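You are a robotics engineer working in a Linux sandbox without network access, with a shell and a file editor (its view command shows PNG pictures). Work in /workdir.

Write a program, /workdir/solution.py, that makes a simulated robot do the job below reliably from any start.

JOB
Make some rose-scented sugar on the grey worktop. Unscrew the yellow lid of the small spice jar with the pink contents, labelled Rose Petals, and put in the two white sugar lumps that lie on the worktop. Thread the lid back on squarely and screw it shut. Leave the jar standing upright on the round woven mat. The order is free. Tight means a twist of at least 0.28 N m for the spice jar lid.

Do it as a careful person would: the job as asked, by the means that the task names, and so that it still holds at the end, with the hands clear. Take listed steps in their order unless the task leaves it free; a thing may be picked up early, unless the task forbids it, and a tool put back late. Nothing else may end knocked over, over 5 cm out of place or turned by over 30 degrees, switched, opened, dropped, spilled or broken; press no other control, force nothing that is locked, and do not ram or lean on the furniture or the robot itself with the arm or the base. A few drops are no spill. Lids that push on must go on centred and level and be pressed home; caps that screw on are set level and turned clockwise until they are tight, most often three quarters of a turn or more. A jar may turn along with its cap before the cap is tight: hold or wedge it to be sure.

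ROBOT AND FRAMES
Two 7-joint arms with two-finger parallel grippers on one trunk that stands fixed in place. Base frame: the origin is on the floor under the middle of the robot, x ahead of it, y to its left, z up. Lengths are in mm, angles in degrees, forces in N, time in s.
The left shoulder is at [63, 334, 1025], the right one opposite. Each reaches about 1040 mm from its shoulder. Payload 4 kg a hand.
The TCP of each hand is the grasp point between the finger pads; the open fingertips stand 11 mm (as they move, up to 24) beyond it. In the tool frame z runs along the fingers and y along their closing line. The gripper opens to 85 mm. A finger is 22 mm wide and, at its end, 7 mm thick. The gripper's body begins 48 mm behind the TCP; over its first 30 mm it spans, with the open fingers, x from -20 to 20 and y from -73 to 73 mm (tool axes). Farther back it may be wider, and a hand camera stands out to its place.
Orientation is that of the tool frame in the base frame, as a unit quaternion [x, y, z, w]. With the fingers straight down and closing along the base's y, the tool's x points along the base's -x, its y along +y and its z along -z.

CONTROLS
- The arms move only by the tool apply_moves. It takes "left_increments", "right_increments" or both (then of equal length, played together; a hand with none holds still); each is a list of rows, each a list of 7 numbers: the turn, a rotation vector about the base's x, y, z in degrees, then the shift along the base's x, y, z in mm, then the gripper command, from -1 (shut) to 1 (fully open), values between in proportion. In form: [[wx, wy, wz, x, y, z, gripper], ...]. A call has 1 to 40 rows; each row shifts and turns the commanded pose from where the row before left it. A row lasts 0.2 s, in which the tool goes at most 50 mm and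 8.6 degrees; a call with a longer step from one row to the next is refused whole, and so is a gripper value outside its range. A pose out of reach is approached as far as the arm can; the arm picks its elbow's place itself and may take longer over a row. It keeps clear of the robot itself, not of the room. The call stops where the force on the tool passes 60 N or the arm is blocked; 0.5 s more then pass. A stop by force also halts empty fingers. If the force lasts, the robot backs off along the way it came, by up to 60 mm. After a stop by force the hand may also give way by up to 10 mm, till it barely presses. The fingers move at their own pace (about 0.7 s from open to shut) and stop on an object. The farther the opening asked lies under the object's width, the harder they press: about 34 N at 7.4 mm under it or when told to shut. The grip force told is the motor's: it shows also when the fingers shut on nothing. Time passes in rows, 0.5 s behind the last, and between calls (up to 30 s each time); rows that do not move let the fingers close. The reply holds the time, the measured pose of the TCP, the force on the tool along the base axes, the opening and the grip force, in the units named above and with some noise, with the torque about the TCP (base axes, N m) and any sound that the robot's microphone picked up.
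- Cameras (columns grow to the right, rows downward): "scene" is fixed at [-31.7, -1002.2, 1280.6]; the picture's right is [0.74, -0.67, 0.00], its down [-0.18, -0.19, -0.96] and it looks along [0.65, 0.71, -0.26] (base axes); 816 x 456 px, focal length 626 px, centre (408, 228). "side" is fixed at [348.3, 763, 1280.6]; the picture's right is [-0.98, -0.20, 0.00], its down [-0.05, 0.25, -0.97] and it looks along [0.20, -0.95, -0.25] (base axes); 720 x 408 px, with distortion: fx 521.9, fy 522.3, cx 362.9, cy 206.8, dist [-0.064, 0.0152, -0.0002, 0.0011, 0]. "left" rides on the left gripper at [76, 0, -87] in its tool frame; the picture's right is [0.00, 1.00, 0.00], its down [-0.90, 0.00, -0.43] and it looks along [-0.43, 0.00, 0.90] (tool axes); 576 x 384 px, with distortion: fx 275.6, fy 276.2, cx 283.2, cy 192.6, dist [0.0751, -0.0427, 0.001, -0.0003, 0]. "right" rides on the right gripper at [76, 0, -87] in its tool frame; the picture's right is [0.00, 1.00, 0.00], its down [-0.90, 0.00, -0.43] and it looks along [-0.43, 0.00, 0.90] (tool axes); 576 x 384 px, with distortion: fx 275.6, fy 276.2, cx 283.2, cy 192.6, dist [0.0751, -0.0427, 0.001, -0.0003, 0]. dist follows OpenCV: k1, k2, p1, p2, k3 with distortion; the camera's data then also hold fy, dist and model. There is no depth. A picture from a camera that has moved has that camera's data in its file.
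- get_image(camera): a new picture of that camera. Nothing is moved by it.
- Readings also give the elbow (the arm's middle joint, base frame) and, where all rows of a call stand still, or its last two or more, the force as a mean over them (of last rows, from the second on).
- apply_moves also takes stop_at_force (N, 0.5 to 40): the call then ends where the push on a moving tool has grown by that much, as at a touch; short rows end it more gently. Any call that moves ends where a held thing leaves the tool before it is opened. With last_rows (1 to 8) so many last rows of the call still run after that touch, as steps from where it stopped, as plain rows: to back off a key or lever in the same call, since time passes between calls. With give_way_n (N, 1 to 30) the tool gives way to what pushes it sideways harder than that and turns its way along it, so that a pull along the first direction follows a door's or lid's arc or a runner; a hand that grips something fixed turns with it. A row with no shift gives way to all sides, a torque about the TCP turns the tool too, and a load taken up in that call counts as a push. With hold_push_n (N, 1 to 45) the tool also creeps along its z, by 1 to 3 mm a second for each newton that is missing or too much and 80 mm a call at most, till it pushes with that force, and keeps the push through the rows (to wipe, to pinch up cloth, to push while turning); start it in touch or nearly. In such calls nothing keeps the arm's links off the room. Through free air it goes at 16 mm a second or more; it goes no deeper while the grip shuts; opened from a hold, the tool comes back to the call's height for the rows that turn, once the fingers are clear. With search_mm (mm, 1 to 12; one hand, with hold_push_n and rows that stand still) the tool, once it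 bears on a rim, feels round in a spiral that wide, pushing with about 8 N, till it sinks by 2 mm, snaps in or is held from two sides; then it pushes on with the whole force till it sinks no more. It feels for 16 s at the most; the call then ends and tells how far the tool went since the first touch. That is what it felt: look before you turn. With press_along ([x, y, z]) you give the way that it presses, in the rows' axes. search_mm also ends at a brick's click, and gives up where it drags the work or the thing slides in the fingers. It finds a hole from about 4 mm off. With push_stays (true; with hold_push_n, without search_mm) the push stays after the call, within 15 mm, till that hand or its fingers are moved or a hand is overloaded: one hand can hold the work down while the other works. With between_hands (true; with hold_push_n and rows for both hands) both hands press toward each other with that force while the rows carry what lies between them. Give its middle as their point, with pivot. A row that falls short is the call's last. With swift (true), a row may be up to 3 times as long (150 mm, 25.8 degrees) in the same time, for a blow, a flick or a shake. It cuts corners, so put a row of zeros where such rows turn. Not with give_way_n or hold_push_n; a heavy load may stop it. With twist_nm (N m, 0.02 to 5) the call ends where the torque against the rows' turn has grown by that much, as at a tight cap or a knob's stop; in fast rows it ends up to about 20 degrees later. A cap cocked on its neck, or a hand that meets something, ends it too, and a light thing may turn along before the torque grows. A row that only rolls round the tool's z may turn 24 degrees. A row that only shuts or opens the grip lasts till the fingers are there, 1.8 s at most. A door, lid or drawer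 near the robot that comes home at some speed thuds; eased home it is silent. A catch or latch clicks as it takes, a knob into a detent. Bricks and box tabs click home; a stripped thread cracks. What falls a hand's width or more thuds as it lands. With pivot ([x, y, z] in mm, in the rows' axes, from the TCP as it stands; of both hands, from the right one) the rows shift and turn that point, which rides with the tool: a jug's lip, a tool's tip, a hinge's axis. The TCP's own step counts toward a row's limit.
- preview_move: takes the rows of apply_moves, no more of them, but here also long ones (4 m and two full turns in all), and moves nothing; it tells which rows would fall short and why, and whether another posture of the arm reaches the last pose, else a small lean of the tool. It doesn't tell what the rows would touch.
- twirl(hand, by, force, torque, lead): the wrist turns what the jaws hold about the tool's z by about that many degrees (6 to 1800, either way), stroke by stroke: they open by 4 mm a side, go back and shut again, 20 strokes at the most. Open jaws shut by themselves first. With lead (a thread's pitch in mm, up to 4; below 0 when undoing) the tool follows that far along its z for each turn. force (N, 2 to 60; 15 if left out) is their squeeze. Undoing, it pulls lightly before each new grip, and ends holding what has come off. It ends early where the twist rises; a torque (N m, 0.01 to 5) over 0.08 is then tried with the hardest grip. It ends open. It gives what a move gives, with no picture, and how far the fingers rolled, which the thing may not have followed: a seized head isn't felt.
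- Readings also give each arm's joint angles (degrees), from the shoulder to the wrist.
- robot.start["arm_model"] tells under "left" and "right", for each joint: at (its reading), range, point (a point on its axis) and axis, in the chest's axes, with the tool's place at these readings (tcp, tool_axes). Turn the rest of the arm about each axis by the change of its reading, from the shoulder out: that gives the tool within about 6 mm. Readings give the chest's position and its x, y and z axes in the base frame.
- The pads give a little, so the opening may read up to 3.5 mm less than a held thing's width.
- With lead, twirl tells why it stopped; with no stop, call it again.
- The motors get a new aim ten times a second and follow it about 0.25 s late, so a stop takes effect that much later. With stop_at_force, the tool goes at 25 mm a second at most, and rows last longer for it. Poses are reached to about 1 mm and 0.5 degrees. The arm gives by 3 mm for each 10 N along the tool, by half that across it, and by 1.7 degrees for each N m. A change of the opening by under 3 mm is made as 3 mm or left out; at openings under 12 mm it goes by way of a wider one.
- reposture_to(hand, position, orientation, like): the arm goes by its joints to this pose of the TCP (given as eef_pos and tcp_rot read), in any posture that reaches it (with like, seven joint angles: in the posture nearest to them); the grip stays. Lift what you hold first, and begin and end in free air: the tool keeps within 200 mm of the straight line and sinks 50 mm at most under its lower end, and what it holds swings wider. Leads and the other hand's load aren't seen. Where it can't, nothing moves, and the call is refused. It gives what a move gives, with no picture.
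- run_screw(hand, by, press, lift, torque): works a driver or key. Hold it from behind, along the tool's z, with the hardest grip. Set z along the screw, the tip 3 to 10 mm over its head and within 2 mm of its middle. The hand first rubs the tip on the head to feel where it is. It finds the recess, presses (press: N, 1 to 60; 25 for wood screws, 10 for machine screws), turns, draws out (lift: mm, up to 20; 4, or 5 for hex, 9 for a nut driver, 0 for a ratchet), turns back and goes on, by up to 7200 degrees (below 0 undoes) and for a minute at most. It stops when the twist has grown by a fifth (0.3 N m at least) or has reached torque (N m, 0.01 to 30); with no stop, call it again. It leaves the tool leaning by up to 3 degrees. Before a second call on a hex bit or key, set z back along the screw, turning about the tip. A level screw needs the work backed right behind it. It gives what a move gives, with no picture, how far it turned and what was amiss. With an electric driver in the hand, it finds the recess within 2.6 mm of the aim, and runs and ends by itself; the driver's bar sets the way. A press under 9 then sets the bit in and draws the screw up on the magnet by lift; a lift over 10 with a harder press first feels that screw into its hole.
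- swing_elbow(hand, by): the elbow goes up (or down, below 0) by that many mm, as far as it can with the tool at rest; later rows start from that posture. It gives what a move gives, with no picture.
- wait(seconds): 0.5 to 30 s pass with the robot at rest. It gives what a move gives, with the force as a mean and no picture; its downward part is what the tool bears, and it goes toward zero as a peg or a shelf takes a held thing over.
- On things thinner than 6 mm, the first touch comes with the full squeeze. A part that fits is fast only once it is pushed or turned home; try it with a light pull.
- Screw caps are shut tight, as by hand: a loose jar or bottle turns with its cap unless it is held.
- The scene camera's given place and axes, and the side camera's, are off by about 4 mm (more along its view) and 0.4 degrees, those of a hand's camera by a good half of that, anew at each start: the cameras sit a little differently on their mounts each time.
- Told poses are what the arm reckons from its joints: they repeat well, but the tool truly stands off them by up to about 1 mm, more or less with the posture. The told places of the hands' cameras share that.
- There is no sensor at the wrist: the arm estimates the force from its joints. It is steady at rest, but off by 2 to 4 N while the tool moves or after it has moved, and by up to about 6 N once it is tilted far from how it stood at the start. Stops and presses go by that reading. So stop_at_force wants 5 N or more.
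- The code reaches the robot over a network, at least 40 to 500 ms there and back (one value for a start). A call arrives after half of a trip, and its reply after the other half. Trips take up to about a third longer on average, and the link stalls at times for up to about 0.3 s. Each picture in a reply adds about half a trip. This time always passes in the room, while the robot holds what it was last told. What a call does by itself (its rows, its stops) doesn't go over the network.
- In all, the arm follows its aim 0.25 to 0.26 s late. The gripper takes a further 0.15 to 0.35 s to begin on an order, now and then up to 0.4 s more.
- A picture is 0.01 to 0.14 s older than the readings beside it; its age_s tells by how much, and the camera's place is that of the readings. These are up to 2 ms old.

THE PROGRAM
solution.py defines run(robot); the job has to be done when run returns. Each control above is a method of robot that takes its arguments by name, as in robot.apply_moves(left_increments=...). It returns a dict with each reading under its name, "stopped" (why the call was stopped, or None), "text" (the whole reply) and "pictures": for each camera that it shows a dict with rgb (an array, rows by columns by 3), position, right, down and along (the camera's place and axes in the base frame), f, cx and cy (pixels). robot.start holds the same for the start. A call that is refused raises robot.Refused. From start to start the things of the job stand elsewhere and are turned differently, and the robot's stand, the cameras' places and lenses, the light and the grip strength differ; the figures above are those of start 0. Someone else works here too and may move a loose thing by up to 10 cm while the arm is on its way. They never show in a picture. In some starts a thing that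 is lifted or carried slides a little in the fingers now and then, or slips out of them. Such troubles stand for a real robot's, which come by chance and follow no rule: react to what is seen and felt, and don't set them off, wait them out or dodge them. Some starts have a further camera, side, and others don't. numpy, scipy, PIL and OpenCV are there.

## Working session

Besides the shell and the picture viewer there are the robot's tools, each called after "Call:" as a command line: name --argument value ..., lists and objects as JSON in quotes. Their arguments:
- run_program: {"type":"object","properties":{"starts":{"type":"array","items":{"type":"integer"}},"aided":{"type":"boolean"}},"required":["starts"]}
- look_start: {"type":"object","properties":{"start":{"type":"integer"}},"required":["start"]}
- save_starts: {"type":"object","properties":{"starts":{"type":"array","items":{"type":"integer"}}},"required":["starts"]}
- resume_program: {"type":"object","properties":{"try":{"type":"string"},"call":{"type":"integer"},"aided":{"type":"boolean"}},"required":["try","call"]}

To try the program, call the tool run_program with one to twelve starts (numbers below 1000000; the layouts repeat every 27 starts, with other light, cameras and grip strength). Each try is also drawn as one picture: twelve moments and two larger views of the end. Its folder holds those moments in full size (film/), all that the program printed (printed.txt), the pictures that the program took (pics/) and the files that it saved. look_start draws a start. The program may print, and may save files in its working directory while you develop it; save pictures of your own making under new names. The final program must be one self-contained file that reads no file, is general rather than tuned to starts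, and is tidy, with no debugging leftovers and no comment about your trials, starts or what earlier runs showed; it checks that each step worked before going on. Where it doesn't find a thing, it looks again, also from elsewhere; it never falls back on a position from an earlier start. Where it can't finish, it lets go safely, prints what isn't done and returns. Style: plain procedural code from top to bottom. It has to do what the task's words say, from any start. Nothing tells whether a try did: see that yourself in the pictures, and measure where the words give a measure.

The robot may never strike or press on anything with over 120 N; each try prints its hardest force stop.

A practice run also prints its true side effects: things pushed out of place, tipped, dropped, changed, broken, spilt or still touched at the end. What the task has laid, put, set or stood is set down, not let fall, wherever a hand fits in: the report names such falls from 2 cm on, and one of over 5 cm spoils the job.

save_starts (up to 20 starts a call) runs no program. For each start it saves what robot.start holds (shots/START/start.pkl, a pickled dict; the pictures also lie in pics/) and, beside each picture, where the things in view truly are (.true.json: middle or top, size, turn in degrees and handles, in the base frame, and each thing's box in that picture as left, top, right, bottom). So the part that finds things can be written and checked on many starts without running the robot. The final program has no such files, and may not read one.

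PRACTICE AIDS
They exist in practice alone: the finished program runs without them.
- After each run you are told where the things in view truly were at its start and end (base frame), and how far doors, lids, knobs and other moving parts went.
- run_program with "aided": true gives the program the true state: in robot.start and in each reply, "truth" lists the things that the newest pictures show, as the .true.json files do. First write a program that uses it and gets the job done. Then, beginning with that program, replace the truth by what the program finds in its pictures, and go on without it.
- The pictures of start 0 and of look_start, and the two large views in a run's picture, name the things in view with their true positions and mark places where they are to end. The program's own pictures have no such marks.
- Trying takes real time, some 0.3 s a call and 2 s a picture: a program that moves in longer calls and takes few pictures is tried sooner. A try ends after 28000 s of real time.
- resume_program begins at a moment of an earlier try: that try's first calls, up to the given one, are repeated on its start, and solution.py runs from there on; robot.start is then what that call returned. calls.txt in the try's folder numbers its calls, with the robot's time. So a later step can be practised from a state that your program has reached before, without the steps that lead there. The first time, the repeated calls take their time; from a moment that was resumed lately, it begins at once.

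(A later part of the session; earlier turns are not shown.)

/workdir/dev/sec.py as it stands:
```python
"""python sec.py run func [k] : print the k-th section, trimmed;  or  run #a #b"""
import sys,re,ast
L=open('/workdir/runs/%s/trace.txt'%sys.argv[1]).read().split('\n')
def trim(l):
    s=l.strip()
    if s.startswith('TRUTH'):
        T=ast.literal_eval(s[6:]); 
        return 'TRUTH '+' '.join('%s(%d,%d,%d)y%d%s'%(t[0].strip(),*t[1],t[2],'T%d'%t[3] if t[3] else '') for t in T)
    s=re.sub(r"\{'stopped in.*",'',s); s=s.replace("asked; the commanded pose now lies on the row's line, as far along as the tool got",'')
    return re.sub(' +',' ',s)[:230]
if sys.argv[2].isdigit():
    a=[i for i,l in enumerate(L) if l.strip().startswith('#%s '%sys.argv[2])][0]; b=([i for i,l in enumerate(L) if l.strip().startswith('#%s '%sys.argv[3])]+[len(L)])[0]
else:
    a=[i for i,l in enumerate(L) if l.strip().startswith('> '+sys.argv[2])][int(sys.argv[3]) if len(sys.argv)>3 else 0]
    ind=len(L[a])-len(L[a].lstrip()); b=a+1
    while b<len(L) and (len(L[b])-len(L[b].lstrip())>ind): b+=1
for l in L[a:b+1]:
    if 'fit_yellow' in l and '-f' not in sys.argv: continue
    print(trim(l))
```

```bash
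cd /workdir/dev; sed -n 900,1243p main.py
```

```text
    if apart(jar, expected) > 25:
        return False
    pose = side_grip(hand, jar)
    if move(hand, raised(backed(pose, 20), 30), speed=120) and creep(hand, pose):
        set_fingers(hand, 2 * JAR_RADIUS + 8)
        set_fingers(hand, 0)
    return holds(hand, 2 * JAR_RADIUS)


def grip_lid(hand, kind):
    """Take the lid from above, on the jar or loose; False if it has been moved or is missed."""
    if kind == "lid":
        expected = SCENE["lid"]
        if apart(home_in(hand, kind, lambda at: most_upright(hand, at, 165)), expected) > 25:
            return False
    under = (YELLOW_WALLS[kind][0][1] - LID_HEIGHT) * UP
    place = home_in(hand, kind, lambda at: raised(lid_grip(hand, at + under), 40), 60)
    if creep(hand, lid_grip(hand, place + under)):
        set_fingers(hand, 0)
    if holds(hand, 2 * LID_RADIUS):
        return True
    let_go(hand, 60)
    return False


def unscrew(hand):
    """Turn the gripped lid until it is off its thread, and lift it."""
    for _ in range(3):
        reply = command("twirl", hand=hand, by=-720, force=40, torque=1.5, lead=-THREAD_LEAD)
        if "come off" in (reply["stopped"] or "") and shift_by(hand, 35 * UP, stop_at_force=15):
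            unwind(hand)
            return
    raise RuntimeError("the lid does not come off")


def lay_lid_aside(hand, tilt=0):
    """Set the lid down on a free spot, and note if it has left the fingers before."""
    if holds(hand, 2 * LID_RADIUS):
        lift(hand)
        spot = spare_spot(hand, SCENE["lumps"])
        if move(hand, raised(lump_grip(spot, bearing(hand, spot), tilt), 130), speed=150):
            lower(hand, 130)
    SCENE["lid fell"] |= not holds(hand, 2 * LID_RADIUS)
    SCENE["lid"] = grounded(backed(pose_of(hand), -20))
    let_go(hand, 64)


def open_jar():
    for _ in range(5):
        twister = ready_jar()
        if hold_jar(OTHER[twister]) and grip_lid(twister, "shut jar"):
            unscrew(twister)
            SCENE["jar kind"] = "open jar"
            lay_lid_aside(twister)
        rest(twister)
        let_go(OTHER[twister], OPEN)
        if SCENE["jar kind"] == "open jar":
            return
    raise RuntimeError("the jar and its lid could not be gripped")


def seat_lid(hand):
    """Set the held lid level on the jar's neck; True once it has sunk to the thread's start."""
    under = (SHUT_HEIGHT + THREAD_RISE - LID_HEIGHT) * UP
    hover = raised(lid_grip(hand, SCENE["jar"] + under), 40)
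    shift_by(hand, (hover[2] - tcp(hand)[0][2]) * UP, speed=150)
    hover[:3] -= 22 * heading(hover[3])
    if not (holds(hand, 2 * LID_RADIUS) and move(hand, hover, speed=150)):
        return False
    camera = look(hand)
    jar = find_yellow(camera, "open jar", SCENE["jar"])
    if jar is None or not holds(hand, 2 * LID_RADIUS):
        return False
    SCENE["jar"] = jar
    centred = tcp(hand)[0] - (10 + LID_HEIGHT) * UP
    lid, _ = fit_yellow(camera, "lid", centred, (6, 6, 0))
    if apart(lid, centred) > 2.5:
        return False
    pose = lid_grip(hand, jar + under)
    move(hand, raised(pose, 20), speed=100)
    creep(hand, raised(pose, 16))
    move(hand, raised(pose, -3), stop_at_force=TOUCH_N)
    if tcp(hand)[0][2] > pose[2] + 4:
        rows = {f"{hand}_increments": [[0, 0, 0, 0, 0, 0, -1]] * 2}
        command("apply_moves", **rows, hold_push_n=8, search_mm=5)
    return abs(tcp(hand)[0][2] - pose[2]) < 4 and holds(hand, 2 * LID_RADIUS)


def twist_between(twister):
    """The clockwise twist that the hands pass through the jar, as a mean of both wrists."""
    twists = []
    for _ in range(2):
        command("wait", seconds=0.5)
        holder = OTHER[twister]
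        lever = tcp(holder)[0] - tcp(twister)[0]
        held = reading(holder, "wrist_torque") + np.cross(lever / 1000, reading(holder, "force"))
        twists.append((reading(twister, "wrist_torque")[2] - held[2]) / 2)
    return np.mean(twists)


def screw_tight(hand):
    """Screw the seated lid down; True if it ran the whole thread and then bears the twist."""
    reply = command("twirl", hand=hand, by=720, force=40, torque=TIGHT_NM, lead=THREAD_LEAD)
    set_fingers(hand, 2 * LID_RADIUS + 8)
    slack = twist_between(hand)
    set_fingers(hand, 0)
    if not reply["stopped"] or abs(reply["fingers rolled"]) < 200:
        return False
    for _ in range(20):
        shift_by(hand, np.zeros(3), -2.5 * UP)
        if twist_between(hand) - slack > TIGHT_NM:
            return True
    return False


def lies_upside_down(hand, lid):
    """Feel with shut fingertips whether the lid is hollow on top."""
    on_top = aim(lid + LID_HEIGHT * UP, TIP_REACH, bearing(hand, lid), 0)
    move(hand, raised(on_top, 12), opening=0, speed=150)
    move(hand, raised(on_top, -10), stop_at_force=TOUCH_N)
    sunk = on_top[2] - tcp(hand)[0][2]
    lift(hand)
    set_fingers(hand, OPEN)
    return sunk > 6


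def way_to_meet(hand, roll):
    """The poses by which the hand comes to point at the other one, high over the worktop."""
    middle, yaw = np.array([540, 0, SWING_HEIGHT + 40]), -90 * SIDE[hand]
    start, level = rest_pose(hand), aim(middle, 140, yaw, 90)
    rolled = aim(middle, 140, yaw, 90, roll)
    return [start, (start + level) / 2, level, rolled, backed(rolled, -95)]


def turn_lid_over(giver):
    """Pass the gripped lid, fingertips to fingertips, to the other hand, which lays it down."""
    taker = OTHER[giver]
    ways = {giver: way_to_meet(giver, 0), taker: way_to_meet(taker, -90 * SIDE[taker])}
    lift(giver, SWING_HEIGHT)
    set_fingers(taker, 60)
    met = all(all(move(hand, pose) for pose in way) and creep(hand, backed(way[-1], -27.5))
              for hand, way in ways.items())
    if met and holds(giver, 2 * LID_RADIUS):
        set_fingers(taker, 0)
    keeper = taker if holds(taker, 2 * LID_RADIUS) else giver
    set_fingers(OTHER[keeper], 60)
    for hand in (OTHER[keeper], keeper):
        for pose in ways[hand][3::-1] if tilt_of(hand) > 65 else ways[hand][:1]:
            move(hand, pose)
    lay_lid_aside(keeper)


def ready_lid(twister):
    """See that the lid lies flat and right side up, where the twister can take it squarely."""
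    for _ in range(10):
        hand = OTHER[twister] if plan_lid_grip(twister, SCENE["lid"]) is None else twister
        lid = home_in(hand, "lid", lambda at: most_upright(hand, at + 20 * UP, 150))
        handy = (apart(lid, SHOULDERS[twister]) < 640 and apart(lid, SCENE["jar"]) > 135
                 and apart(lid, SCENE["mat"]) > MAT_RADIUS + 35
                 and apart(lid, backed(side_grip(OTHER[twister], SCENE["jar"]), 150)) > 170)
        if not handy:
            pose = plan_lid_grip(hand, lid)
            if pose is not None and move(hand, within_reach(hand, backed(pose, 130)), opening=56):
                if move(hand, backed(pose, 40), speed=150) and creep(hand, pose):
                    set_fingers(hand, 0)
                lay_lid_aside(hand, pose[4])
        elif hand == twister:
            if not (SCENE["lid fell"] and lies_upside_down(hand, lid)):
                SCENE["lid fell"] = False
                return
            if grip_lid(hand, "lid"):
                turn_lid_over(hand)
    raise RuntimeError("the lid could not be laid ready")


def shut_jar():
    for _ in range(7):
        twister = ready_jar()
        ready_lid(twister)
        if hold_jar(OTHER[twister]) and grip_lid(twister, "lid"):
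            seated = seat_lid(twister)
            if seated and screw_tight(twister):
                SCENE["jar kind"] = "shut jar"
                let_go(twister, 60)
                unwind(twister)
            else:
                if seated:
                    unscrew(twister)
                lay_lid_aside(twister)
        rest(twister)
        let_go(OTHER[twister], OPEN)
        if SCENE["jar kind"] == "shut jar":
            return
    raise RuntimeError("the lid could not be screwed on")


# ---------------------------------------------------------------- the sugar

def lump_near(hand, expected, reach):
    """The place and yaw of the lump that the hand's camera sees about there, or None."""
    lumps = [(score / (60 + apart(place, expected)), place, yaw)
             for score, place, yaw in find_lumps(look(hand), expected, reach + 50)
             if apart(place, expected) < reach]
    return max(lumps, key=lambda lump: lump[0])[1:] if lumps else None


def pick_lump(place):
    """Take the lump that was seen at the place; returns the hand and its tilt, or None."""
    hand = plan_lump_grip(place, 0)[0] or nearest_hand(place)
    for _ in range(4):
        rest(OTHER[hand])
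        hover = most_upright(hand, place + 20 * UP, 150)
        travel(hand, hover)
        lump = lump_near(hand, place, 130)
        if lump is None:
            SCENE["not lumps"].append(place)
            return None
        moved, place = apart(lump[0], place) > 20, lump[0]
        best_hand, pose = plan_lump_grip(*lump)
        if pose is None:
            return None
        if moved or best_hand != hand:
            hand = best_hand
            continue
        move(hand, (hover + backed(pose, 130)) / 2, opening=40)
        lump = move(hand, backed(pose, 42), speed=150) and lump_near(hand, place, 8)
        if lump and creep(hand, shifted(pose, lump[0] - place)):
            set_fingers(hand, 0)
            if holds(hand, 2 * LUMP_HALF):
                return hand, pose[4]
            set_fingers(hand, 40)
        SCENE["missed grips"].append(pose)
        move(hand, hover, speed=150)
    return None


def mouth_is_clear(hand, pose):
    """Look into the jar: nothing white may have stayed on its rim or in its neck."""
    move(hand, pose, opening=OPEN)
    camera = look(hand)
    mouth = patch(SCENE["jar"], 8, RIM_HEIGHT - 8)
    return seen_at(camera, "pink", mouth).mean() > 0.5


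def release_in_mouth(hand, tilt):
    """Sink the lump into the neck as far as the fingers fit, and let it go."""
    move(hand, over_mouth(hand, tilt, 8.5 * np.sin(np.radians(tilt)) - 4), stop_at_force=TOUCH_N)
    SCENE["lump slipped"] |= not holds(hand, 2 * LUMP_HALF)
    if ROBOT["readings"]["stopped"]:
        shift_by(hand, 2 * UP)
    let_go(hand, 28)


def drop_lump(hand, tilt):
    """Put the held lump into the jar, or back on the worktop; True if it went in."""
    lift(hand)
    for _ in range(4):
        expected = SCENE["jar"]
        hover = over_mouth(hand, tilt, 45)
        hover[:3] -= 15 * heading(hover[3])
        if holds(hand, 2 * LUMP_HALF):
            move(hand, hover, speed=180)
        if not holds(hand, 2 * LUMP_HALF):
            return False
        jar = find_yellow(look(hand), "open jar", expected)
        if jar is None:
            break
        SCENE["jar"] = jar
        if not in_reach(hand, over_mouth(hand, tilt, 14)):
            break
        if apart(jar, expected) < 8:
            move(hand, over_mouth(hand, tilt, 14), speed=100)
            if creep(hand, over_mouth(hand, tilt, 8)):
                release_in_mouth(hand, tilt)
                return mouth_is_clear(hand, hover)
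    spot = spare_spot(hand, small_things())
    lift(hand)
    move(hand, raised(lump_grip(spot, bearing(hand, spot), tilt), 130), speed=150)
    lower(hand, 130)
    let_go(hand, 40)
    SCENE["lumps"] = []
    return False


def add_lumps():
    """Put lumps into the jar until two are in and none is left lying; returns how many are in."""
    count = 0
    for _ in range(10):
        if not SCENE["lumps"]:
            for hand in sorted(SHOULDERS, key=lambda hand: apart(tcp(hand)[0], SCENE["jar"])):
                rest(hand)
            survey(max(2 - count, SCENE["lump slipped"]))
            if not SCENE["lumps"]:
                break
        grip = pick_lump(SCENE["lumps"].pop(0))
        if grip is not None:
            count = min(count, 1) + drop_lump(*grip)
    return count


# ---------------------------------------------------------------- the job

def leave_on_mat():
    for _ in range(3):
        survey(0)
        if apart(SCENE["jar"], SCENE["mat"]) < 48:
            return
        bring_jar(mat_cost)
    raise RuntimeError("the jar does not stay on the mat")


def clear_hands():
    """Set down whatever is carried, let go, and take both hands away, the upper one first."""
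    for hand in sorted(SHOULDERS, key=lambda hand: -tcp(hand)[0][2]):
        if not is_free(hand) and reading(hand, "width") > 8:
            shift_by(hand, (WORKTOP + 20 - tcp(hand)[0][2]) * UP, stop_at_force=TOUCH_N)
        if tcp(hand)[0][2] < CLEAR_HEIGHT - 5 or not is_free(hand):
            let_go(hand, min(OPEN, reading(hand, "width") + 22))
        move(hand, rest_pose(hand))


def run(robot):
    ROBOT.update(robot=robot, readings=robot.start, opening=dict.fromkeys(SHOULDERS, OPEN))
    ROBOT["mount"] = {hand: mount_of(hand, robot.start["pictures"][hand]) for hand in SHOULDERS}
    SCENE.update({"mat": None, "jar": None, "jar kind": "shut jar", "lid fell": False,
                  "lump slipped": False, "not lumps": [], "missed grips": []})
    to_do = ["open the jar", "put both lumps in", "screw the lid tight", "leave the jar on the mat"]
    try:
        for hand in sorted(SHOULDERS, key=lambda hand: -abs(tcp(hand)[0][1])):
            reposture(hand, mirrored(hand, *VIEWS[0]))
        survey(2)
        bring_jar(work_cost)
        open_jar()
        to_do.remove("open the jar")
        if add_lumps() == 2:
            to_do.remove("put both lumps in")
        shut_jar()
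        to_do.remove("screw the lid tight")
        leave_on_mat()
        to_do.remove("leave the jar on the mat")
    except Exception as trouble:
        print(f"Stopped: {trouble}.")
    clear_hands()
    print(f"Not done: {'; '.join(to_do)}." if to_do else "The job is done.")
```

```bash
cd /workdir/dev; cat s.sh; sh s.sh 022_start2186 drop_lump 1 | cut -c1-200 | head -50
```

```text
python /workdir/dev/sec.py "$@" | grep -v ' look ' | sed 's/F \[.*\] Tz [-0-9.]* //; s/\(jar\|lid\)([0-9,-]*,9\(35\|76\))y-\(69\|81\)//g; s/mat([^ ]*//' | cut -c1-160
> drop_lump (right, 0.00) t=179
#73 apply r 181.2 [ 577.3 44.9 1040.5] y12.1 t-0.3 w17.2/45 q [ 36 52 -1 25 1 103 -24]
#74 apply r 183.5 [ 572.7 -117.4 1063.3] y22.3 t0.4 w17.2/44 q [21 35 -4 55 2 90 -2]
TRUTH jar(587,-112,943)y-143  lump(590,-116,910)y166T90 lump(574,-117,1041)y-68 lid(510,-240,897)y26  
< find_yellow (cam75, open jar, [ 586.8 -111.1 898. ]) = [ 586.6 -111.7 898. ]
#76 apply r 185.7 [ 586.9 -111.2 1032.8] y22.8 t-0.2 w17.2/44 q [20 38 -4 55 2 87 -1]
#77 apply r 186.8 [ 586.5 -112.3 1026.2] y22.3 t-0.2 w17.2/45 q [20 38 -4 56 2 86 -1]
#78 apply r 187.9 [ 586.8 -111.3 1026.2] y22.8 t0.0 w17.2/45 q [21 38 -4 56 3 86 -1]
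#79 apply r 189.3 [ 586.3 -112.4 1014.4] y22.4 t0.3 w17.2/45 q [20 38 -4 59 2 83 -1]
#80 apply r 190.8 [ 586.3 -112.3 1014.3] y22.4 t0.3 w28.0/0 q [20 38 -4 59 2 83 -1]
#81 apply r 192.0 [ 586.8 -112.1 1040.6] y22.4 t0.3 w28.0/0 q [20 37 -4 55 2 88 -1]
#82 apply r 193.6 [ 572.2 -116.9 1062.9] y22.6 t-0.2 w85.2/0 q [21 35 -4 54 2 91 -1]
TRUTH jar(587,-112,943)y-143  lump(590,-116,910)y165T90 lump(594,-107,926)y-61T29 lid(510,-240,897)y26  
< mouth_is_clear (right, [ 572.9 -116.9 1063.5 22.6 0. 0. ]) = True
< drop_lump = True
```

```bash
cd /workdir/dev; sed -n 1,290p main.py
```

```text
"""Rose-scented sugar: open the Rose Petals jar, put two lumps in, shut it, leave it on the mat.

A place is [x, y, z] in the base frame; the place of a thing is the middle of its underside.
A pose is [x, y, z, yaw, tilt, bank]: the TCP, the heading of the hand's camera side, and how far
the fingers lean from straight down, along that heading and across it.
"""
import functools
import itertools

import cv2
import numpy as np
from scipy import ndimage
from scipy.spatial.transform import Rotation

# Sizes of the worktop and the things on it (mm).
WORKTOP = 890.0
MAT_RADIUS, MAT_HEIGHT = 112.0, 8.0
JAR_RADIUS, RIM_HEIGHT, SHUT_HEIGHT = 24.0, 90.0, 93.0
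NECK_RADIUS, WAIST_HEIGHT = 19.0, 44.0
LID_RADIUS, LID_HEIGHT = 21.0, 15.0
LUMP_HALF, LUMP_HEIGHT = 8.6, 15.0
THREAD_LEAD, THREAD_RISE = 4.0, 3.0
TIGHT_NM = 0.45

# The yellow walls of each thing: radius (below 0 for an inner wall), top, height.
YELLOW_WALLS = {
    "shut jar": [(LID_RADIUS, SHUT_HEIGHT, 19.0)],
    "open jar": [(LID_RADIUS, 76.0, 2.0), (-18.0, 76.0, 2.0)],
    "lid": [(LID_RADIUS, LID_HEIGHT, LID_HEIGHT)],
}

# The robot. Poses are those of the left hand; the right one mirrors them.
SHOULDERS = {"left": np.array([60.0, 330.0, 1025.0]), "right": np.array([60.0, -330.0, 1025.0])}
OTHER = {"left": "right", "right": "left"}
SIDE = {"left": 1, "right": -1}
WRIST_TO_TCP, WRIST_REACH, TIP_REACH = 310.0, 718.0, 24.5
OPEN = 85.0
TOUCH_N = 7.0
CARRY_GAP, HIGH_GAP = 26.0, 118.0
CLEAR_HEIGHT, SWING_HEIGHT = WORKTOP + 150, WORKTOP + 250
VIEWS = [[600, 380, 1230, 8, 55], [440, 255, 1180, -4, 36], [360, 360, 1180, 5, 22],
         [520, 130, 1220, -22, 46], [560, 370, 1180, 5, 38], [355, 285, 1180, -8, 22],
         [450, 560, 1200, 30, 38]]
HAND_CORNERS = np.array([[x, side * y, z] for side in (-1, 1) for xs, y, z in (
    ((-11, 11), 28, 20), ((-20, 20), 45, -15), ((-20, 20), 62, -40), ((-38, 38), 40, -70),
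    ((-58, 97), 25, -80)) for x in xs], float)

UP = np.array([0.0, 0.0, 1.0])
AROUND = np.array([[np.cos(angle), np.sin(angle), 0] for angle in np.arange(48) * np.pi / 24])
CELL = 4.0
GRID = np.stack(np.meshgrid(np.arange(150, 1250, CELL), np.arange(-1000, 1000, CELL), [WORKTOP],
                            indexing="ij"), -1)[:, :, 0]

ROBOT = {}  # the robot, its last readings, the openings asked for and the cameras' mounts
SCENE = {}  # where things were last seen, and how far the job has come


# ---------------------------------------------------------------- geometry

def heading(degrees):
    angle = np.radians(degrees)
    return np.stack([np.cos(angle), np.sin(angle), 0 * angle], -1)


def apart(a, b):
    """Level distance between places."""
    return np.linalg.norm(a[..., :2] - b[..., :2], axis=-1)


def direction(start, goal):
    x, y = goal[:2] - start[:2]
    return np.degrees(np.arctan2(y, x))


def wrapped(degrees):
    return (degrees + 180) % 360 - 180


def bearing(hand, place):
    return direction(SHOULDERS[hand], place)


def rotation_of(pose):
    yaw, tilt, bank = pose[-3:]
    return Rotation.from_euler("ZXY", [yaw, 180 + bank, tilt], degrees=True)


def aim(place, ahead, yaw, tilt, bank=0):
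    """The pose that has the place on the tool's axis, so far ahead of the TCP."""
    angles = [yaw, tilt, bank]
    return np.array([*(place - rotation_of(angles).apply(ahead * UP)), *angles])


def backed(pose, by):
    return aim(pose[:3], by, *pose[3:])


def shifted(pose, by):
    return pose + [*by, 0, 0, 0]


def raised(pose, by):
    return shifted(pose, by * UP)


def mirrored(hand, x, y, z, yaw, tilt):
    """A pose given for the left hand, as this hand takes it."""
    return np.array([x, SIDE[hand] * y, z, SIDE[hand] * yaw, tilt, 0.0])


def in_reach(hand, pose):
    return np.linalg.norm(backed(pose, WRIST_TO_TCP)[:3] - SHOULDERS[hand]) < WRIST_REACH


def within_reach(hand, pose):
    """The pose, drawn toward the shoulder as far as the reach asks for."""
    while not in_reach(hand, pose):
        pose = shifted(pose, -2 * heading(bearing(hand, pose)))
    return pose


def most_upright(hand, place, ahead, least_tilt=0):
    """Aim at the place from the shoulder's side, leaning no more than the reach asks for."""
    for tilt in np.arange(least_tilt, 62, 2):
        pose = aim(place, ahead, bearing(hand, place), tilt)
        if in_reach(hand, pose):
            break
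    return pose


def nearest_hand(place):
    return min(SHOULDERS, key=lambda hand: apart(SHOULDERS[hand], place))


def grounded(place):
    """The point of the worktop or the mat that lies under the place."""
    on_mat = SCENE["mat"] is not None and apart(place, SCENE["mat"]) < MAT_RADIUS
    return np.array([place[0], place[1], WORKTOP + MAT_HEIGHT * on_mat])


def read_map(name, places):
    cells = ((places[..., :2] - GRID[0, 0, :2]) / CELL).reshape(-1, 2)
    return ndimage.map_coordinates(SCENE[name], cells.T, order=1).reshape(places.shape[:-1])


# ---------------------------------------------------------------- moving

def command(control, **arguments):
    ROBOT["readings"] = getattr(ROBOT["robot"], control)(**arguments)
    return ROBOT["readings"]


def reading(hand, name):
    return np.array(ROBOT["readings"][f"{hand}_{name}"], float)


def tcp(hand):
    return reading(hand, "eef_pos"), Rotation.from_quat(reading(hand, "tcp_rot"))


def pose_of(hand):
    position, rotation = tcp(hand)
    yaw, bank, lean = (rotation * rotation_of([0, 0, 0])).as_euler("ZXY", degrees=True)
    return np.array([*position, yaw, -lean, bank])


def tilt_of(hand):
    return np.degrees(np.arccos(np.clip(-tcp(hand)[1].apply(UP)[2], -1, 1)))


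def shift_by(hand, shift, turn=(0, 0, 0), opening=None, speed=240, **options):
    """Go along a straight line, easing in and out. False if the robot stopped on the way."""
    if opening is not None:
        ROBOT["opening"][hand] = opening
    grip = 2 * ROBOT["opening"][hand] / OPEN - 1
    count = int(max(np.linalg.norm(shift) / (0.2 * speed), np.linalg.norm(turn) / 8.4)) + 1
    shares = [1] if count == 1 else [1 / 3, 2 / 3] + [1] * (count - 2) + [2 / 3, 1 / 3]
    step = np.array([*turn, *shift]) / count
    rows = [[*(share * step).tolist(), float(grip)] for share in shares + [0]]
    for first in range(0, len(rows), 40):
        increments = {f"{hand}_increments": rows[first:first + 40]}
        if command("apply_moves", **increments, **options)["stopped"]:
            return False
    return True


def way_to(hand, pose):
    position, rotation = tcp(hand)
    return pose[:3] - position, (rotation_of(pose) * rotation.inv()).as_rotvec(degrees=True)


def move(hand, pose, **options):
    """Go straight to the pose, and tell whether the hand got there."""
    shift_by(hand, *way_to(hand, pose), **options)
    return all(np.linalg.norm(rest) < 4 for rest in way_to(hand, pose))


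def creep(hand, pose):
    """Go slowly to the pose, stopping at a touch, and take out what error remains."""
    if not move(hand, pose, stop_at_force=TOUCH_N):
        return False
    if not ROBOT["readings"]["stopped"] and np.linalg.norm(way_to(hand, pose)[0]) > 0.6:
        move(hand, pose)
    return True


def lift(hand, height=CLEAR_HEIGHT):
    """Rise to at least this height, as straight up as the reach allows."""
    rise = height - tcp(hand)[0][2]
    if rise > 1:
        move(hand, within_reach(hand, raised(pose_of(hand), rise)), speed=150)


def unwind(hand):
    """Roll the hand back to the middle of its wrist's range."""
    model = ROBOT["robot"].start["arm_model"][hand]
    roll = -reading(hand, "joint angles")[6] * np.dot(model["axis"][6], model["tool_axes"][2])
    shift_by(hand, np.zeros(3), tcp(hand)[1].apply(roll * UP))


def reposture(hand, pose):
    """Go to the pose with the elbow up and the wrist in the middle of its range, else straight."""
    inward = -SIDE[hand] * bearing(hand, backed(pose, WRIST_TO_TCP))
    try:
        command("reposture_to", hand=hand, position=pose[:3].tolist(),
                orientation=rotation_of(pose).as_quat().tolist(),
                like=[float(inward), 15, 0, 100, 0, float(65 - pose[4]), 0])
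    except ROBOT["robot"].Refused:
        move(hand, pose)


def swing(hand, pose):
    """Rise well clear of the worktop, then go by the joints to above the pose."""
    lift(hand, SWING_HEIGHT)
    reposture(hand, within_reach(hand, raised(pose, max(0, SWING_HEIGHT - pose[2]))))


def travel(hand, pose, opening=OPEN):
    """Bring an empty hand to a pose in free air; by its joints where the wrist must bend over."""
    if (tilt_of(hand) > 65) != (pose[4] > 65):
        swing(hand, pose)
    if not move(hand, pose, opening=opening):
        swing(hand, pose)
        if not move(hand, pose):
            raise RuntimeError(f"the {hand} hand cannot get to {np.round(pose[:3])}")


def rest_pose(hand):
    """A pose high up to the side, away from the jar."""
    for yaw in (20, 35, 50, 65):
        pose = mirrored(hand, *(SHOULDERS["left"] + 510 * heading(yaw) + 115 * UP), yaw, 15)
        if SCENE["jar"] is None or apart(pose, SCENE["jar"]) > 240:
            break
    return pose


def rest(hand):
    if np.linalg.norm(way_to(hand, rest_pose(hand))[0]) > 10:
        travel(hand, rest_pose(hand))


def set_fingers(hand, opening):
    shift_by(hand, np.zeros(3), opening=opening)


def is_free(hand):
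    return ROBOT["opening"][hand] > 0


def holds(hand, width):
    return abs(reading(hand, "width") - width) < 4.5


def let_go(hand, opening):
    """Open the fingers and draw the hand up, clear of all that stands on the worktop."""
    set_fingers(hand, opening)
    position, rotation = tcp(hand)
    rise = max(CLEAR_HEIGHT - position[2], 20)
    shift_by(hand, rise * (UP - 0.6 * rotation.apply(UP) * [1, 1, 0]), speed=150)


def lower(hand, gap):
    """Lower what the hand carries by about the gap, until it stands."""
    if gap > 36:
        shift_by(hand, (24 - gap) * UP, speed=150)
    shift_by(hand, -(min(gap, 36) + 8) * UP, stop_at_force=TOUCH_N)


# ---------------------------------------------------------------- pictures
```

```bash
cd /workdir/dev; sed -n 290,655p main.py
```

```text
def project(camera, places):
    rays = places - camera["position"]
    depth = np.maximum(rays @ camera["along"], 1e-3)
    x, y = rays @ camera["right"] / depth, rays @ camera["down"] / depth
    k1, k2, p1, p2, k3 = camera.get("dist", np.zeros(5))
    r2 = np.minimum(x * x + y * y, 2.0)
    gain = 1 + r2 * (k1 + r2 * (k2 + r2 * k3))
    u = x * (gain + 2 * p1 * y) + p2 * (r2 + 2 * x * x)
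    v = y * (gain + 2 * p2 * x) + p1 * (r2 + 2 * y * y)
    pixels = np.stack([u * camera["f"] + camera["cx"],
                       v * camera.get("fy", camera["f"]) + camera["cy"]], -1)
    return np.where(r2[..., None] < 2.0, pixels, -99.0)


def sample(image, pixels):
    return ndimage.map_coordinates(image, [pixels[..., 1], pixels[..., 0]], order=1, cval=np.nan)


def seen_at(camera, layer, places):
    """A layer of the picture, read at a two-dimensional array of places."""
    pixels = project(camera, places).astype(np.float32)
    return cv2.remap(camera[layer].astype(np.float32), pixels, None, cv2.INTER_LINEAR)


def patch(middle, reach, height):
    """A level square of places, 2 mm apart."""
    steps = np.arange(-reach, reach, 2.0)
    return middle + np.stack(np.meshgrid(steps, steps, [height], indexing="ij"), -1)[:, :, 0]


def ring_mask(outer, inner=-1):
    size = int(outer)
    radius = np.hypot(*np.mgrid[-size:size + 1, -size:size + 1])
    return (radius <= outer) & (radius > inner)


def mean_within(image, outer, inner=-1):
    mask = ring_mask(outer, inner)
    return cv2.filter2D(image, -1, mask / mask.sum())


def peaks(score, least):
    """The cells of the highest local maxima."""
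    highest = score > ndimage.maximum_filter(score, 11) - 1e-5
    tops, count = ndimage.label(highest & (score > least))
    cells = ndimage.maximum_position(score, tops, range(1, count + 1)) if count else []
    return sorted(cells, key=lambda cell: -score[cell])[:8]


def fit_outline(camera, layer, points, outward, span, slack=0.0):
    """Shift an outline, within the span, to where the layer falls off across it.

    Returns the shift and the fall at each point.
    """
    normals = project(camera, points + outward) - project(camera, points)
    scale = np.linalg.norm(normals, axis=-1, keepdims=True) + 1e-6
    shift, span = np.zeros(3), np.array(span, float)
    while span.max() > 0.25:
        axes = [np.linspace(-half, half, 9 if half else 1) for half in span]
        shifts = shift + np.stack(np.meshgrid(*axes), -1).reshape(-1, 3)
        pixels = project(camera, points + shifts[:, None])
        across = normals / scale * max(1.0, np.median(scale) * max(slack, span.max() / 4))
        falls = np.nan_to_num(sample(camera[layer], pixels - across)
                              - sample(camera[layer], pixels + across))
        best = np.argmax(np.sqrt(np.maximum(falls, 0) + 0.01).sum(1))
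        shift, span = shifts[best], span / 2.5
    return shift, falls[best]


def mount_of(hand, picture):
    """The hand's camera in the tool frame, as the robot tells it."""
    position, rotation = tcp(hand)
    mount = dict(picture, position=picture["position"] - position, error=np.zeros(3))
    for name in ("position", "right", "down", "along"):
        mount[name] = rotation.inv().apply(np.array(mount[name]))
    mount["dark"] = 1 - picture["rgb"].mean(2) / 255
    return mount


def calibrate(mount, rgb):
    """Find how far the camera sits off its told place, from the outline of the open pads."""
    mount["dark"] = np.minimum(mount["dark"], 1 - rgb.mean(2) / 255)
    points, outward = [], []
    for side in (-1, 1):
        y = side * OPEN / 2
        points += [[x, y, 11.5] for x in np.linspace(-5, 6, 10)]
        points += [[-11, y, z] for z in np.linspace(-23, -1, 10)]
        points += [[8.7, y + side * out, 11.5] for out in np.linspace(1, 5, 10)]
        outward += [[0, -side, 0]] * 20 + [[1, 0, 0]] * 10
    mount["error"], _ = fit_outline(mount, "dark", np.array(points), np.array(outward), (8, 8, 8))


def colour_layers(rgb):
    """Sort the pixels by colour, taking the worktop's grey as white."""
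    rgb = rgb.astype(np.float32) + 2
    grey = rgb.mean(2)
    tint = np.ptp(rgb, axis=2) / grey
    bright = grey >= np.median(grey)
    plain = bright & (tint <= max(0.3, np.percentile(tint[bright], 5)))
    rgb = cv2.GaussianBlur(rgb / np.median(rgb[plain], axis=0), (0, 0), 0.7)
    grey = rgb.mean(2)
    hue, tint, value = np.moveaxis(cv2.cvtColor(rgb, cv2.COLOR_RGB2HSV), 2, 0)
    smooth = ndimage.gaussian_gradient_magnitude(np.log(grey), 1.0) < 0.028
    smooth = ndimage.binary_erosion(smooth & (tint < 0.25) & (value > 0.3), iterations=2)
    regions, _ = ndimage.label(smooth)
    sizes = np.bincount(regions.ravel(), smooth.ravel())
    return {
        "grey": grey,
        "tint": tint,
        "warm": rgb[..., 1] - rgb[..., 2],
        "bare": ndimage.binary_dilation((sizes > 0.3 * sizes.max())[regions], iterations=3),
        "yellow": (hue > 33) & (hue < 66) & (value > 0.25)
                  & (tint > np.interp(hue, [38, 50], [0.72, 0.4])),
        "straw": (hue > 24) & (hue < 48) & (tint > 0.3) & (tint < 0.72) & (value > 0.2),
        "pink": (hue > 310) & (tint > 0.3) & (value > 0.15),
    }


def look(hand):
    """Take a picture with the hand's camera; returns its layers and its place in the room."""
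    picture = ROBOT["robot"].get_image(camera=hand)["pictures"][hand]
    mount = ROBOT["mount"][hand]
    if reading(hand, "width") > OPEN - 0.6:
        calibrate(mount, picture["rgb"])
    position, rotation = tcp(hand)
    camera = dict(picture, **colour_layers(picture["rgb"]))
    camera["position"] = position + rotation.apply(mount["position"] - mount["error"])
    for name in ("right", "down", "along"):
        camera[name] = rotation.apply(mount[name])
    return camera


# ---------------------------------------------------------------- finding things

def foot_of(camera, point, height):
    """Where a thing stands if its part at this height is seen in line with the point."""
    ray = point - camera["position"]
    return grounded(point + ray * (grounded(point)[2] + height - point[2]) / ray[2])


def fit_yellow(camera, kind, place, span):
    """Fit the edges of a thing's yellow part; returns its place and the share that fits."""
    upper, outer = [], []
    for radius, top, height in YELLOW_WALLS[kind]:
        edge = place + top * UP + radius * AROUND
        wall_shows = ((camera["position"] - edge) * AROUND).sum(1, keepdims=True) > 0
        upper.append(edge)
        outer.append(edge - wall_shows * height * UP)
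    outward = np.tile(AROUND, (2 * len(upper), 1))
    shift, falls = fit_outline(camera, "warm", np.vstack(upper + outer), outward, span)
    return place + shift, np.mean(falls.reshape(2, -1).max(0) > 0.04)


def pink_share(camera, jar):
    """How much of the jar's near side looks pink."""
    facing = AROUND[AROUND @ (camera["position"] - jar) >= 0]
    heights = np.arange(8, 58, 4)[:, None, None]
    return seen_at(camera, "pink", jar + 20 * facing + heights * UP).mean()


def lies_low(camera, lid):
    """Whether a lid looks no larger than a loose one would: those on jars are nearer."""
    rings = lid + LID_HEIGHT * UP + np.array([15, 24, 42])[:, None, None] * AROUND
    inside, beside, ground = np.median(seen_at(camera, "warm", rings), axis=1)
    return inside > 0.2 and beside - ground < 0.22 * (inside - ground)


def find_yellow(camera, kind, expected, reach=180):
    """The place of the shut jar, the open jar or the loose lid, or None."""
    _, top, height = YELLOW_WALLS[kind][0]
    points = patch(expected, reach, top - height / 2)
    if kind == "open jar":
        warm = seen_at(camera, "warm", points)
        beside = np.maximum(mean_within(warm, 7.5, 5), mean_within(warm, 14, 12))
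        cells, span = peaks(mean_within(warm, 10.7, 8.8) - beside, 0.04), 5
    else:
        cells, span = peaks(mean_within(seen_at(camera, "yellow", points), 13), 0.15), 12
    guesses = [foot_of(camera, points[cell], top - height / 2) for cell in cells]
    found = []
    for guess in guesses + [expected]:
        place, share = fit_yellow(camera, kind, guess, (span, span, 0))
        is_ours = lies_low(camera, place) if kind == "lid" else pink_share(camera, place) > 0.12
        if share > 0.78 and (is_ours or apart(place, expected) < 12):
            found.append((share - apart(place, expected) / 2000, place))
    return max(found, key=lambda item: item[0])[1] if found else None


def find_lying_jar(camera):
    """The place under the waist of a jar that lies on its side and its lid's heading, or None."""
    points = patch(middle_of(camera), 450, JAR_RADIUS)
    pink, yellow = (seen_at(camera, layer, points) for layer in ("pink", "yellow"))
    bodies, lids = peaks(mean_within(pink, 22), 0.08)[:1], peaks(mean_within(yellow, 13), 0.1)
    pairs = [(points[body], points[lid]) for body in bodies for lid in lids]
    body, lid = min(pairs, key=lambda pair: apart(*pair), default=(None, None))
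    if body is None or apart(body, lid) > 110:
        return None
    body = foot_of(camera, points[(pink > 0.5) & (apart(points, body) < 60)].mean(0), JAR_RADIUS)
    lid = foot_of(camera, points[(yellow > 0.5) & (apart(points, lid) < 35)].mean(0), JAR_RADIUS)
    yaw = direction(body, lid)
    return grounded(lid - (SHUT_HEIGHT - 9 - WAIST_HEIGHT) * heading(yaw)), yaw


def find_mat(cameras):
    """The middle of the straw-coloured disc, or None."""
    straw = np.max([seen_at(camera, "straw", GRID + MAT_HEIGHT * UP) for camera in cameras], 0)
    bare = np.max([seen_at(camera, "bare", GRID) for camera in cameras], 0)
    woven, radius = straw - bare, MAT_RADIUS / CELL
    score = mean_within(woven, radius) - 0.55 * mean_within(woven, 1.25 * radius, radius)
    cells = peaks(score, 0.6)
    return GRID[cells[0]] if cells else None


def fit_lump(camera, place):
    """Fit the outline of a lump's top; returns its contrast, its place and its yaw."""
    fits = []
    along = np.tile(np.linspace(-6.5, 6.5, 6), 4)[:, None]
    for yaw in range(0, 90, 6):
        outward = heading(yaw + np.repeat([0, 90, 180, 270], 6))
        points = place + LUMP_HEIGHT * UP + LUMP_HALF * outward + along * np.cross(UP, outward)
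        shift, falls = fit_outline(camera, "grey", points, outward, (5, 5, 0), slack=1.2)
        fits.append((np.exp(np.log(np.clip(falls, 0.005, 0.5)).mean()), place + shift, yaw))
    return max(fits, key=lambda fit: fit[0])


def find_lumps(camera, middle, reach):
    """Small white squares that stand out from the worktop or the mat: score, place and yaw."""
    points = patch(middle, reach, LUMP_HEIGHT)
    grey, tint, bare, straw, pink = (seen_at(camera, layer, points)
                                     for layer in ("grey", "tint", "bare", "straw", "pink"))
    ground = bare
    if SCENE["mat"] is not None:
        ground = bare + straw * (apart(points, SCENE["mat"]) < MAT_RADIUS + 10)
    alone = np.clip(2 * mean_within(ground, 20) - 0.5, 0, 1) * (1 - mean_within(bare, 5))
    lighter = (ndimage.minimum_filter(grey, footprint=ring_mask(2))
               - ndimage.percentile_filter(grey, 65, footprint=ring_mask(6.2, 5.2)))
    white = (mean_within(tint, 3) < 0.22) & (grey > 0.55) & (mean_within(pink, 13) < 0.02)
    lumps = []
    for cell in peaks(cv2.GaussianBlur(lighter * alone * white, (0, 0), 1), 0.01):
        contrast, place, yaw = fit_lump(camera, foot_of(camera, points[cell], LUMP_HEIGHT))
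        if contrast * alone[cell] > 0.06:
            lumps.append((contrast * alone[cell], place, yaw))
    return lumps


def distinct_lumps(lumps, least):
    """The places of the lumps with such a score, each once, the clearest first."""
    places = []
    for score, place, _ in sorted(lumps, key=lambda lump: -lump[0]):
        if score > least and all(apart(place, other) > 16 for other in places + SCENE["not lumps"]):
            places.append(place)
    return places


def overviews(hands):
    """Look over the worktop from one place after another; yields the pictures of each round."""
    for view in VIEWS:
        cameras = []
        for hand in hands:
            travel(hand, mirrored(hand, *view))
            cameras.append(look(hand))
            if view[1] < 250:
                rest(hand)
        yield cameras


def middle_of(camera):
    return foot_of(camera, camera["position"] + camera["along"], 0)


def search(kind, hand):
    """Look for the jar or the lid, from here and then all over; stand the jar up if it lies."""
    hands = list(filter(is_free, [hand, OTHER[hand]]))
    for cameras in itertools.chain([[look(hand)]], overviews(hands)):
        for camera in cameras:
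            place = find_yellow(camera, kind, middle_of(camera), 550)
            if place is not None:
                return place
            lying = kind == "shut jar" and len(hands) == 2 and find_lying_jar(camera)
            if lying:
                return stand_jar_up(lying[0])
    raise RuntimeError(f"the {kind} is nowhere to be seen")


def distance_from(blocked):
    """How far each cell lies from the blocked ones; below 0 among them."""
    without, within = (ndimage.distance_transform_edt(cells) for cells in (~blocked, blocked))
    return CELL * (without - within)


def map_room(cameras):
    """Note how far each place is from the other tall things, and from those or the front edge."""
    free = np.max([seen_at(camera, "bare", GRID) for camera in cameras], 0) > 0.5
    free |= (apart(GRID, SCENE["mat"]) < MAT_RADIUS + 22) | (apart(GRID, SCENE["jar"]) < 48)
    lids = np.max([seen_at(camera, "yellow", GRID + 84 * UP) for camera in cameras], 0)
    blocked = ndimage.binary_opening(~free, ring_mask(36 / CELL))
    blocked |= ~free & (mean_within(lids, 4) > 0.1)
    SCENE["room"] = distance_from(blocked)
    SCENE["headroom"] = distance_from(blocked & np.logical_or.accumulate(free))


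def survey(lump_count):
    """Find the mat, the jar and the lumps, looking from more places while any is missing."""
    cameras, lumps, jar = [], [], None
    for newest in overviews(SHOULDERS):
        cameras += newest
        SCENE["mat"] = find_mat(cameras)
        for camera in newest:
            lumps += find_lumps(camera, middle_of(camera), 500)
            if jar is None:
                jar = find_yellow(camera, SCENE["jar kind"], middle_of(camera), 550)
        complete = jar is not None and SCENE["mat"] is not None
        if complete and len(cameras) >= 4 and len(distinct_lumps(lumps, 0.1)) >= lump_count:
            break
    if SCENE["mat"] is None:
        raise RuntimeError("the mat is nowhere to be seen")
    SCENE["jar"] = grounded(search(SCENE["jar kind"], "left") if jar is None else jar)
    SCENE["lumps"] = distinct_lumps(lumps, 0.1) or distinct_lumps(lumps, 0)[:lump_count]
    map_room(cameras)


def home_in(hand, kind, pose_for, opening=OPEN):
    """Hover by the jar or the lid until it is seen where it was expected; returns its place."""
    name = kind.split()[-1]
    for _ in range(6):
        expected = SCENE[name]
        if is_free(OTHER[hand]):
            rest(OTHER[hand])
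        travel(hand, within_reach(hand, pose_for(expected)), opening)
        place = find_yellow(look(hand), kind, expected)
        if place is not None and apart(place, expected) < 8:
            SCENE[name] = place
            return place
        lift(hand)
        SCENE[name] = search(kind, hand) if place is None else place
    raise RuntimeError(f"the {kind} cannot be made out from close by")


# ---------------------------------------------------------------- planning

def outside(values, low, high=np.inf):
    return np.maximum(low - values, 0) + np.maximum(values - high, 0)


def cheapest(cost):
    return grounded(GRID[np.unravel_index(np.argmin(cost), cost.shape)])


def strain(twister, places):
    """How badly places suit this hand to work from above and the other one from the side."""
    above, beside = (apart(places, SHOULDERS[hand]) for hand in (twister, OTHER[twister]))
    out_of_reach = outside(above, 420, 620) + outside(beside, 630, 940)
    return 10 * out_of_reach + 0.2 * outside(above, 420, 570)


def small_things():
    """The places of the lumps and, while it is off, the lid."""
    return SCENE["lumps"] + ([SCENE["lid"]] if SCENE["jar kind"] == "open jar" else [])


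def mat_cost(places):
    return 0.4 * apart(places, SCENE["mat"])


def jar_cost(places):
    """How badly places suit the jar, which wants flat and free ground near the mat's middle."""
```

```bash
cd /workdir; cp dev/main.py dev/main_v023.py; cp dev/main.py solution.py; cmp dev/main.py solution.py && echo same; python -m py_compile solution.py && echo compiles; awk 'length>100' solution.py; grep -n -i 'truth\|open(\|pickle\|imwrite\|debug\|inject' solution.py; ls runs | grep -E '248250|789817|226895|236697|start5848|12113|373320|383986|296183|297291|514615|557708'; rm -rf __pycache__; echo checked
```

```text
same
compiles
checked
```

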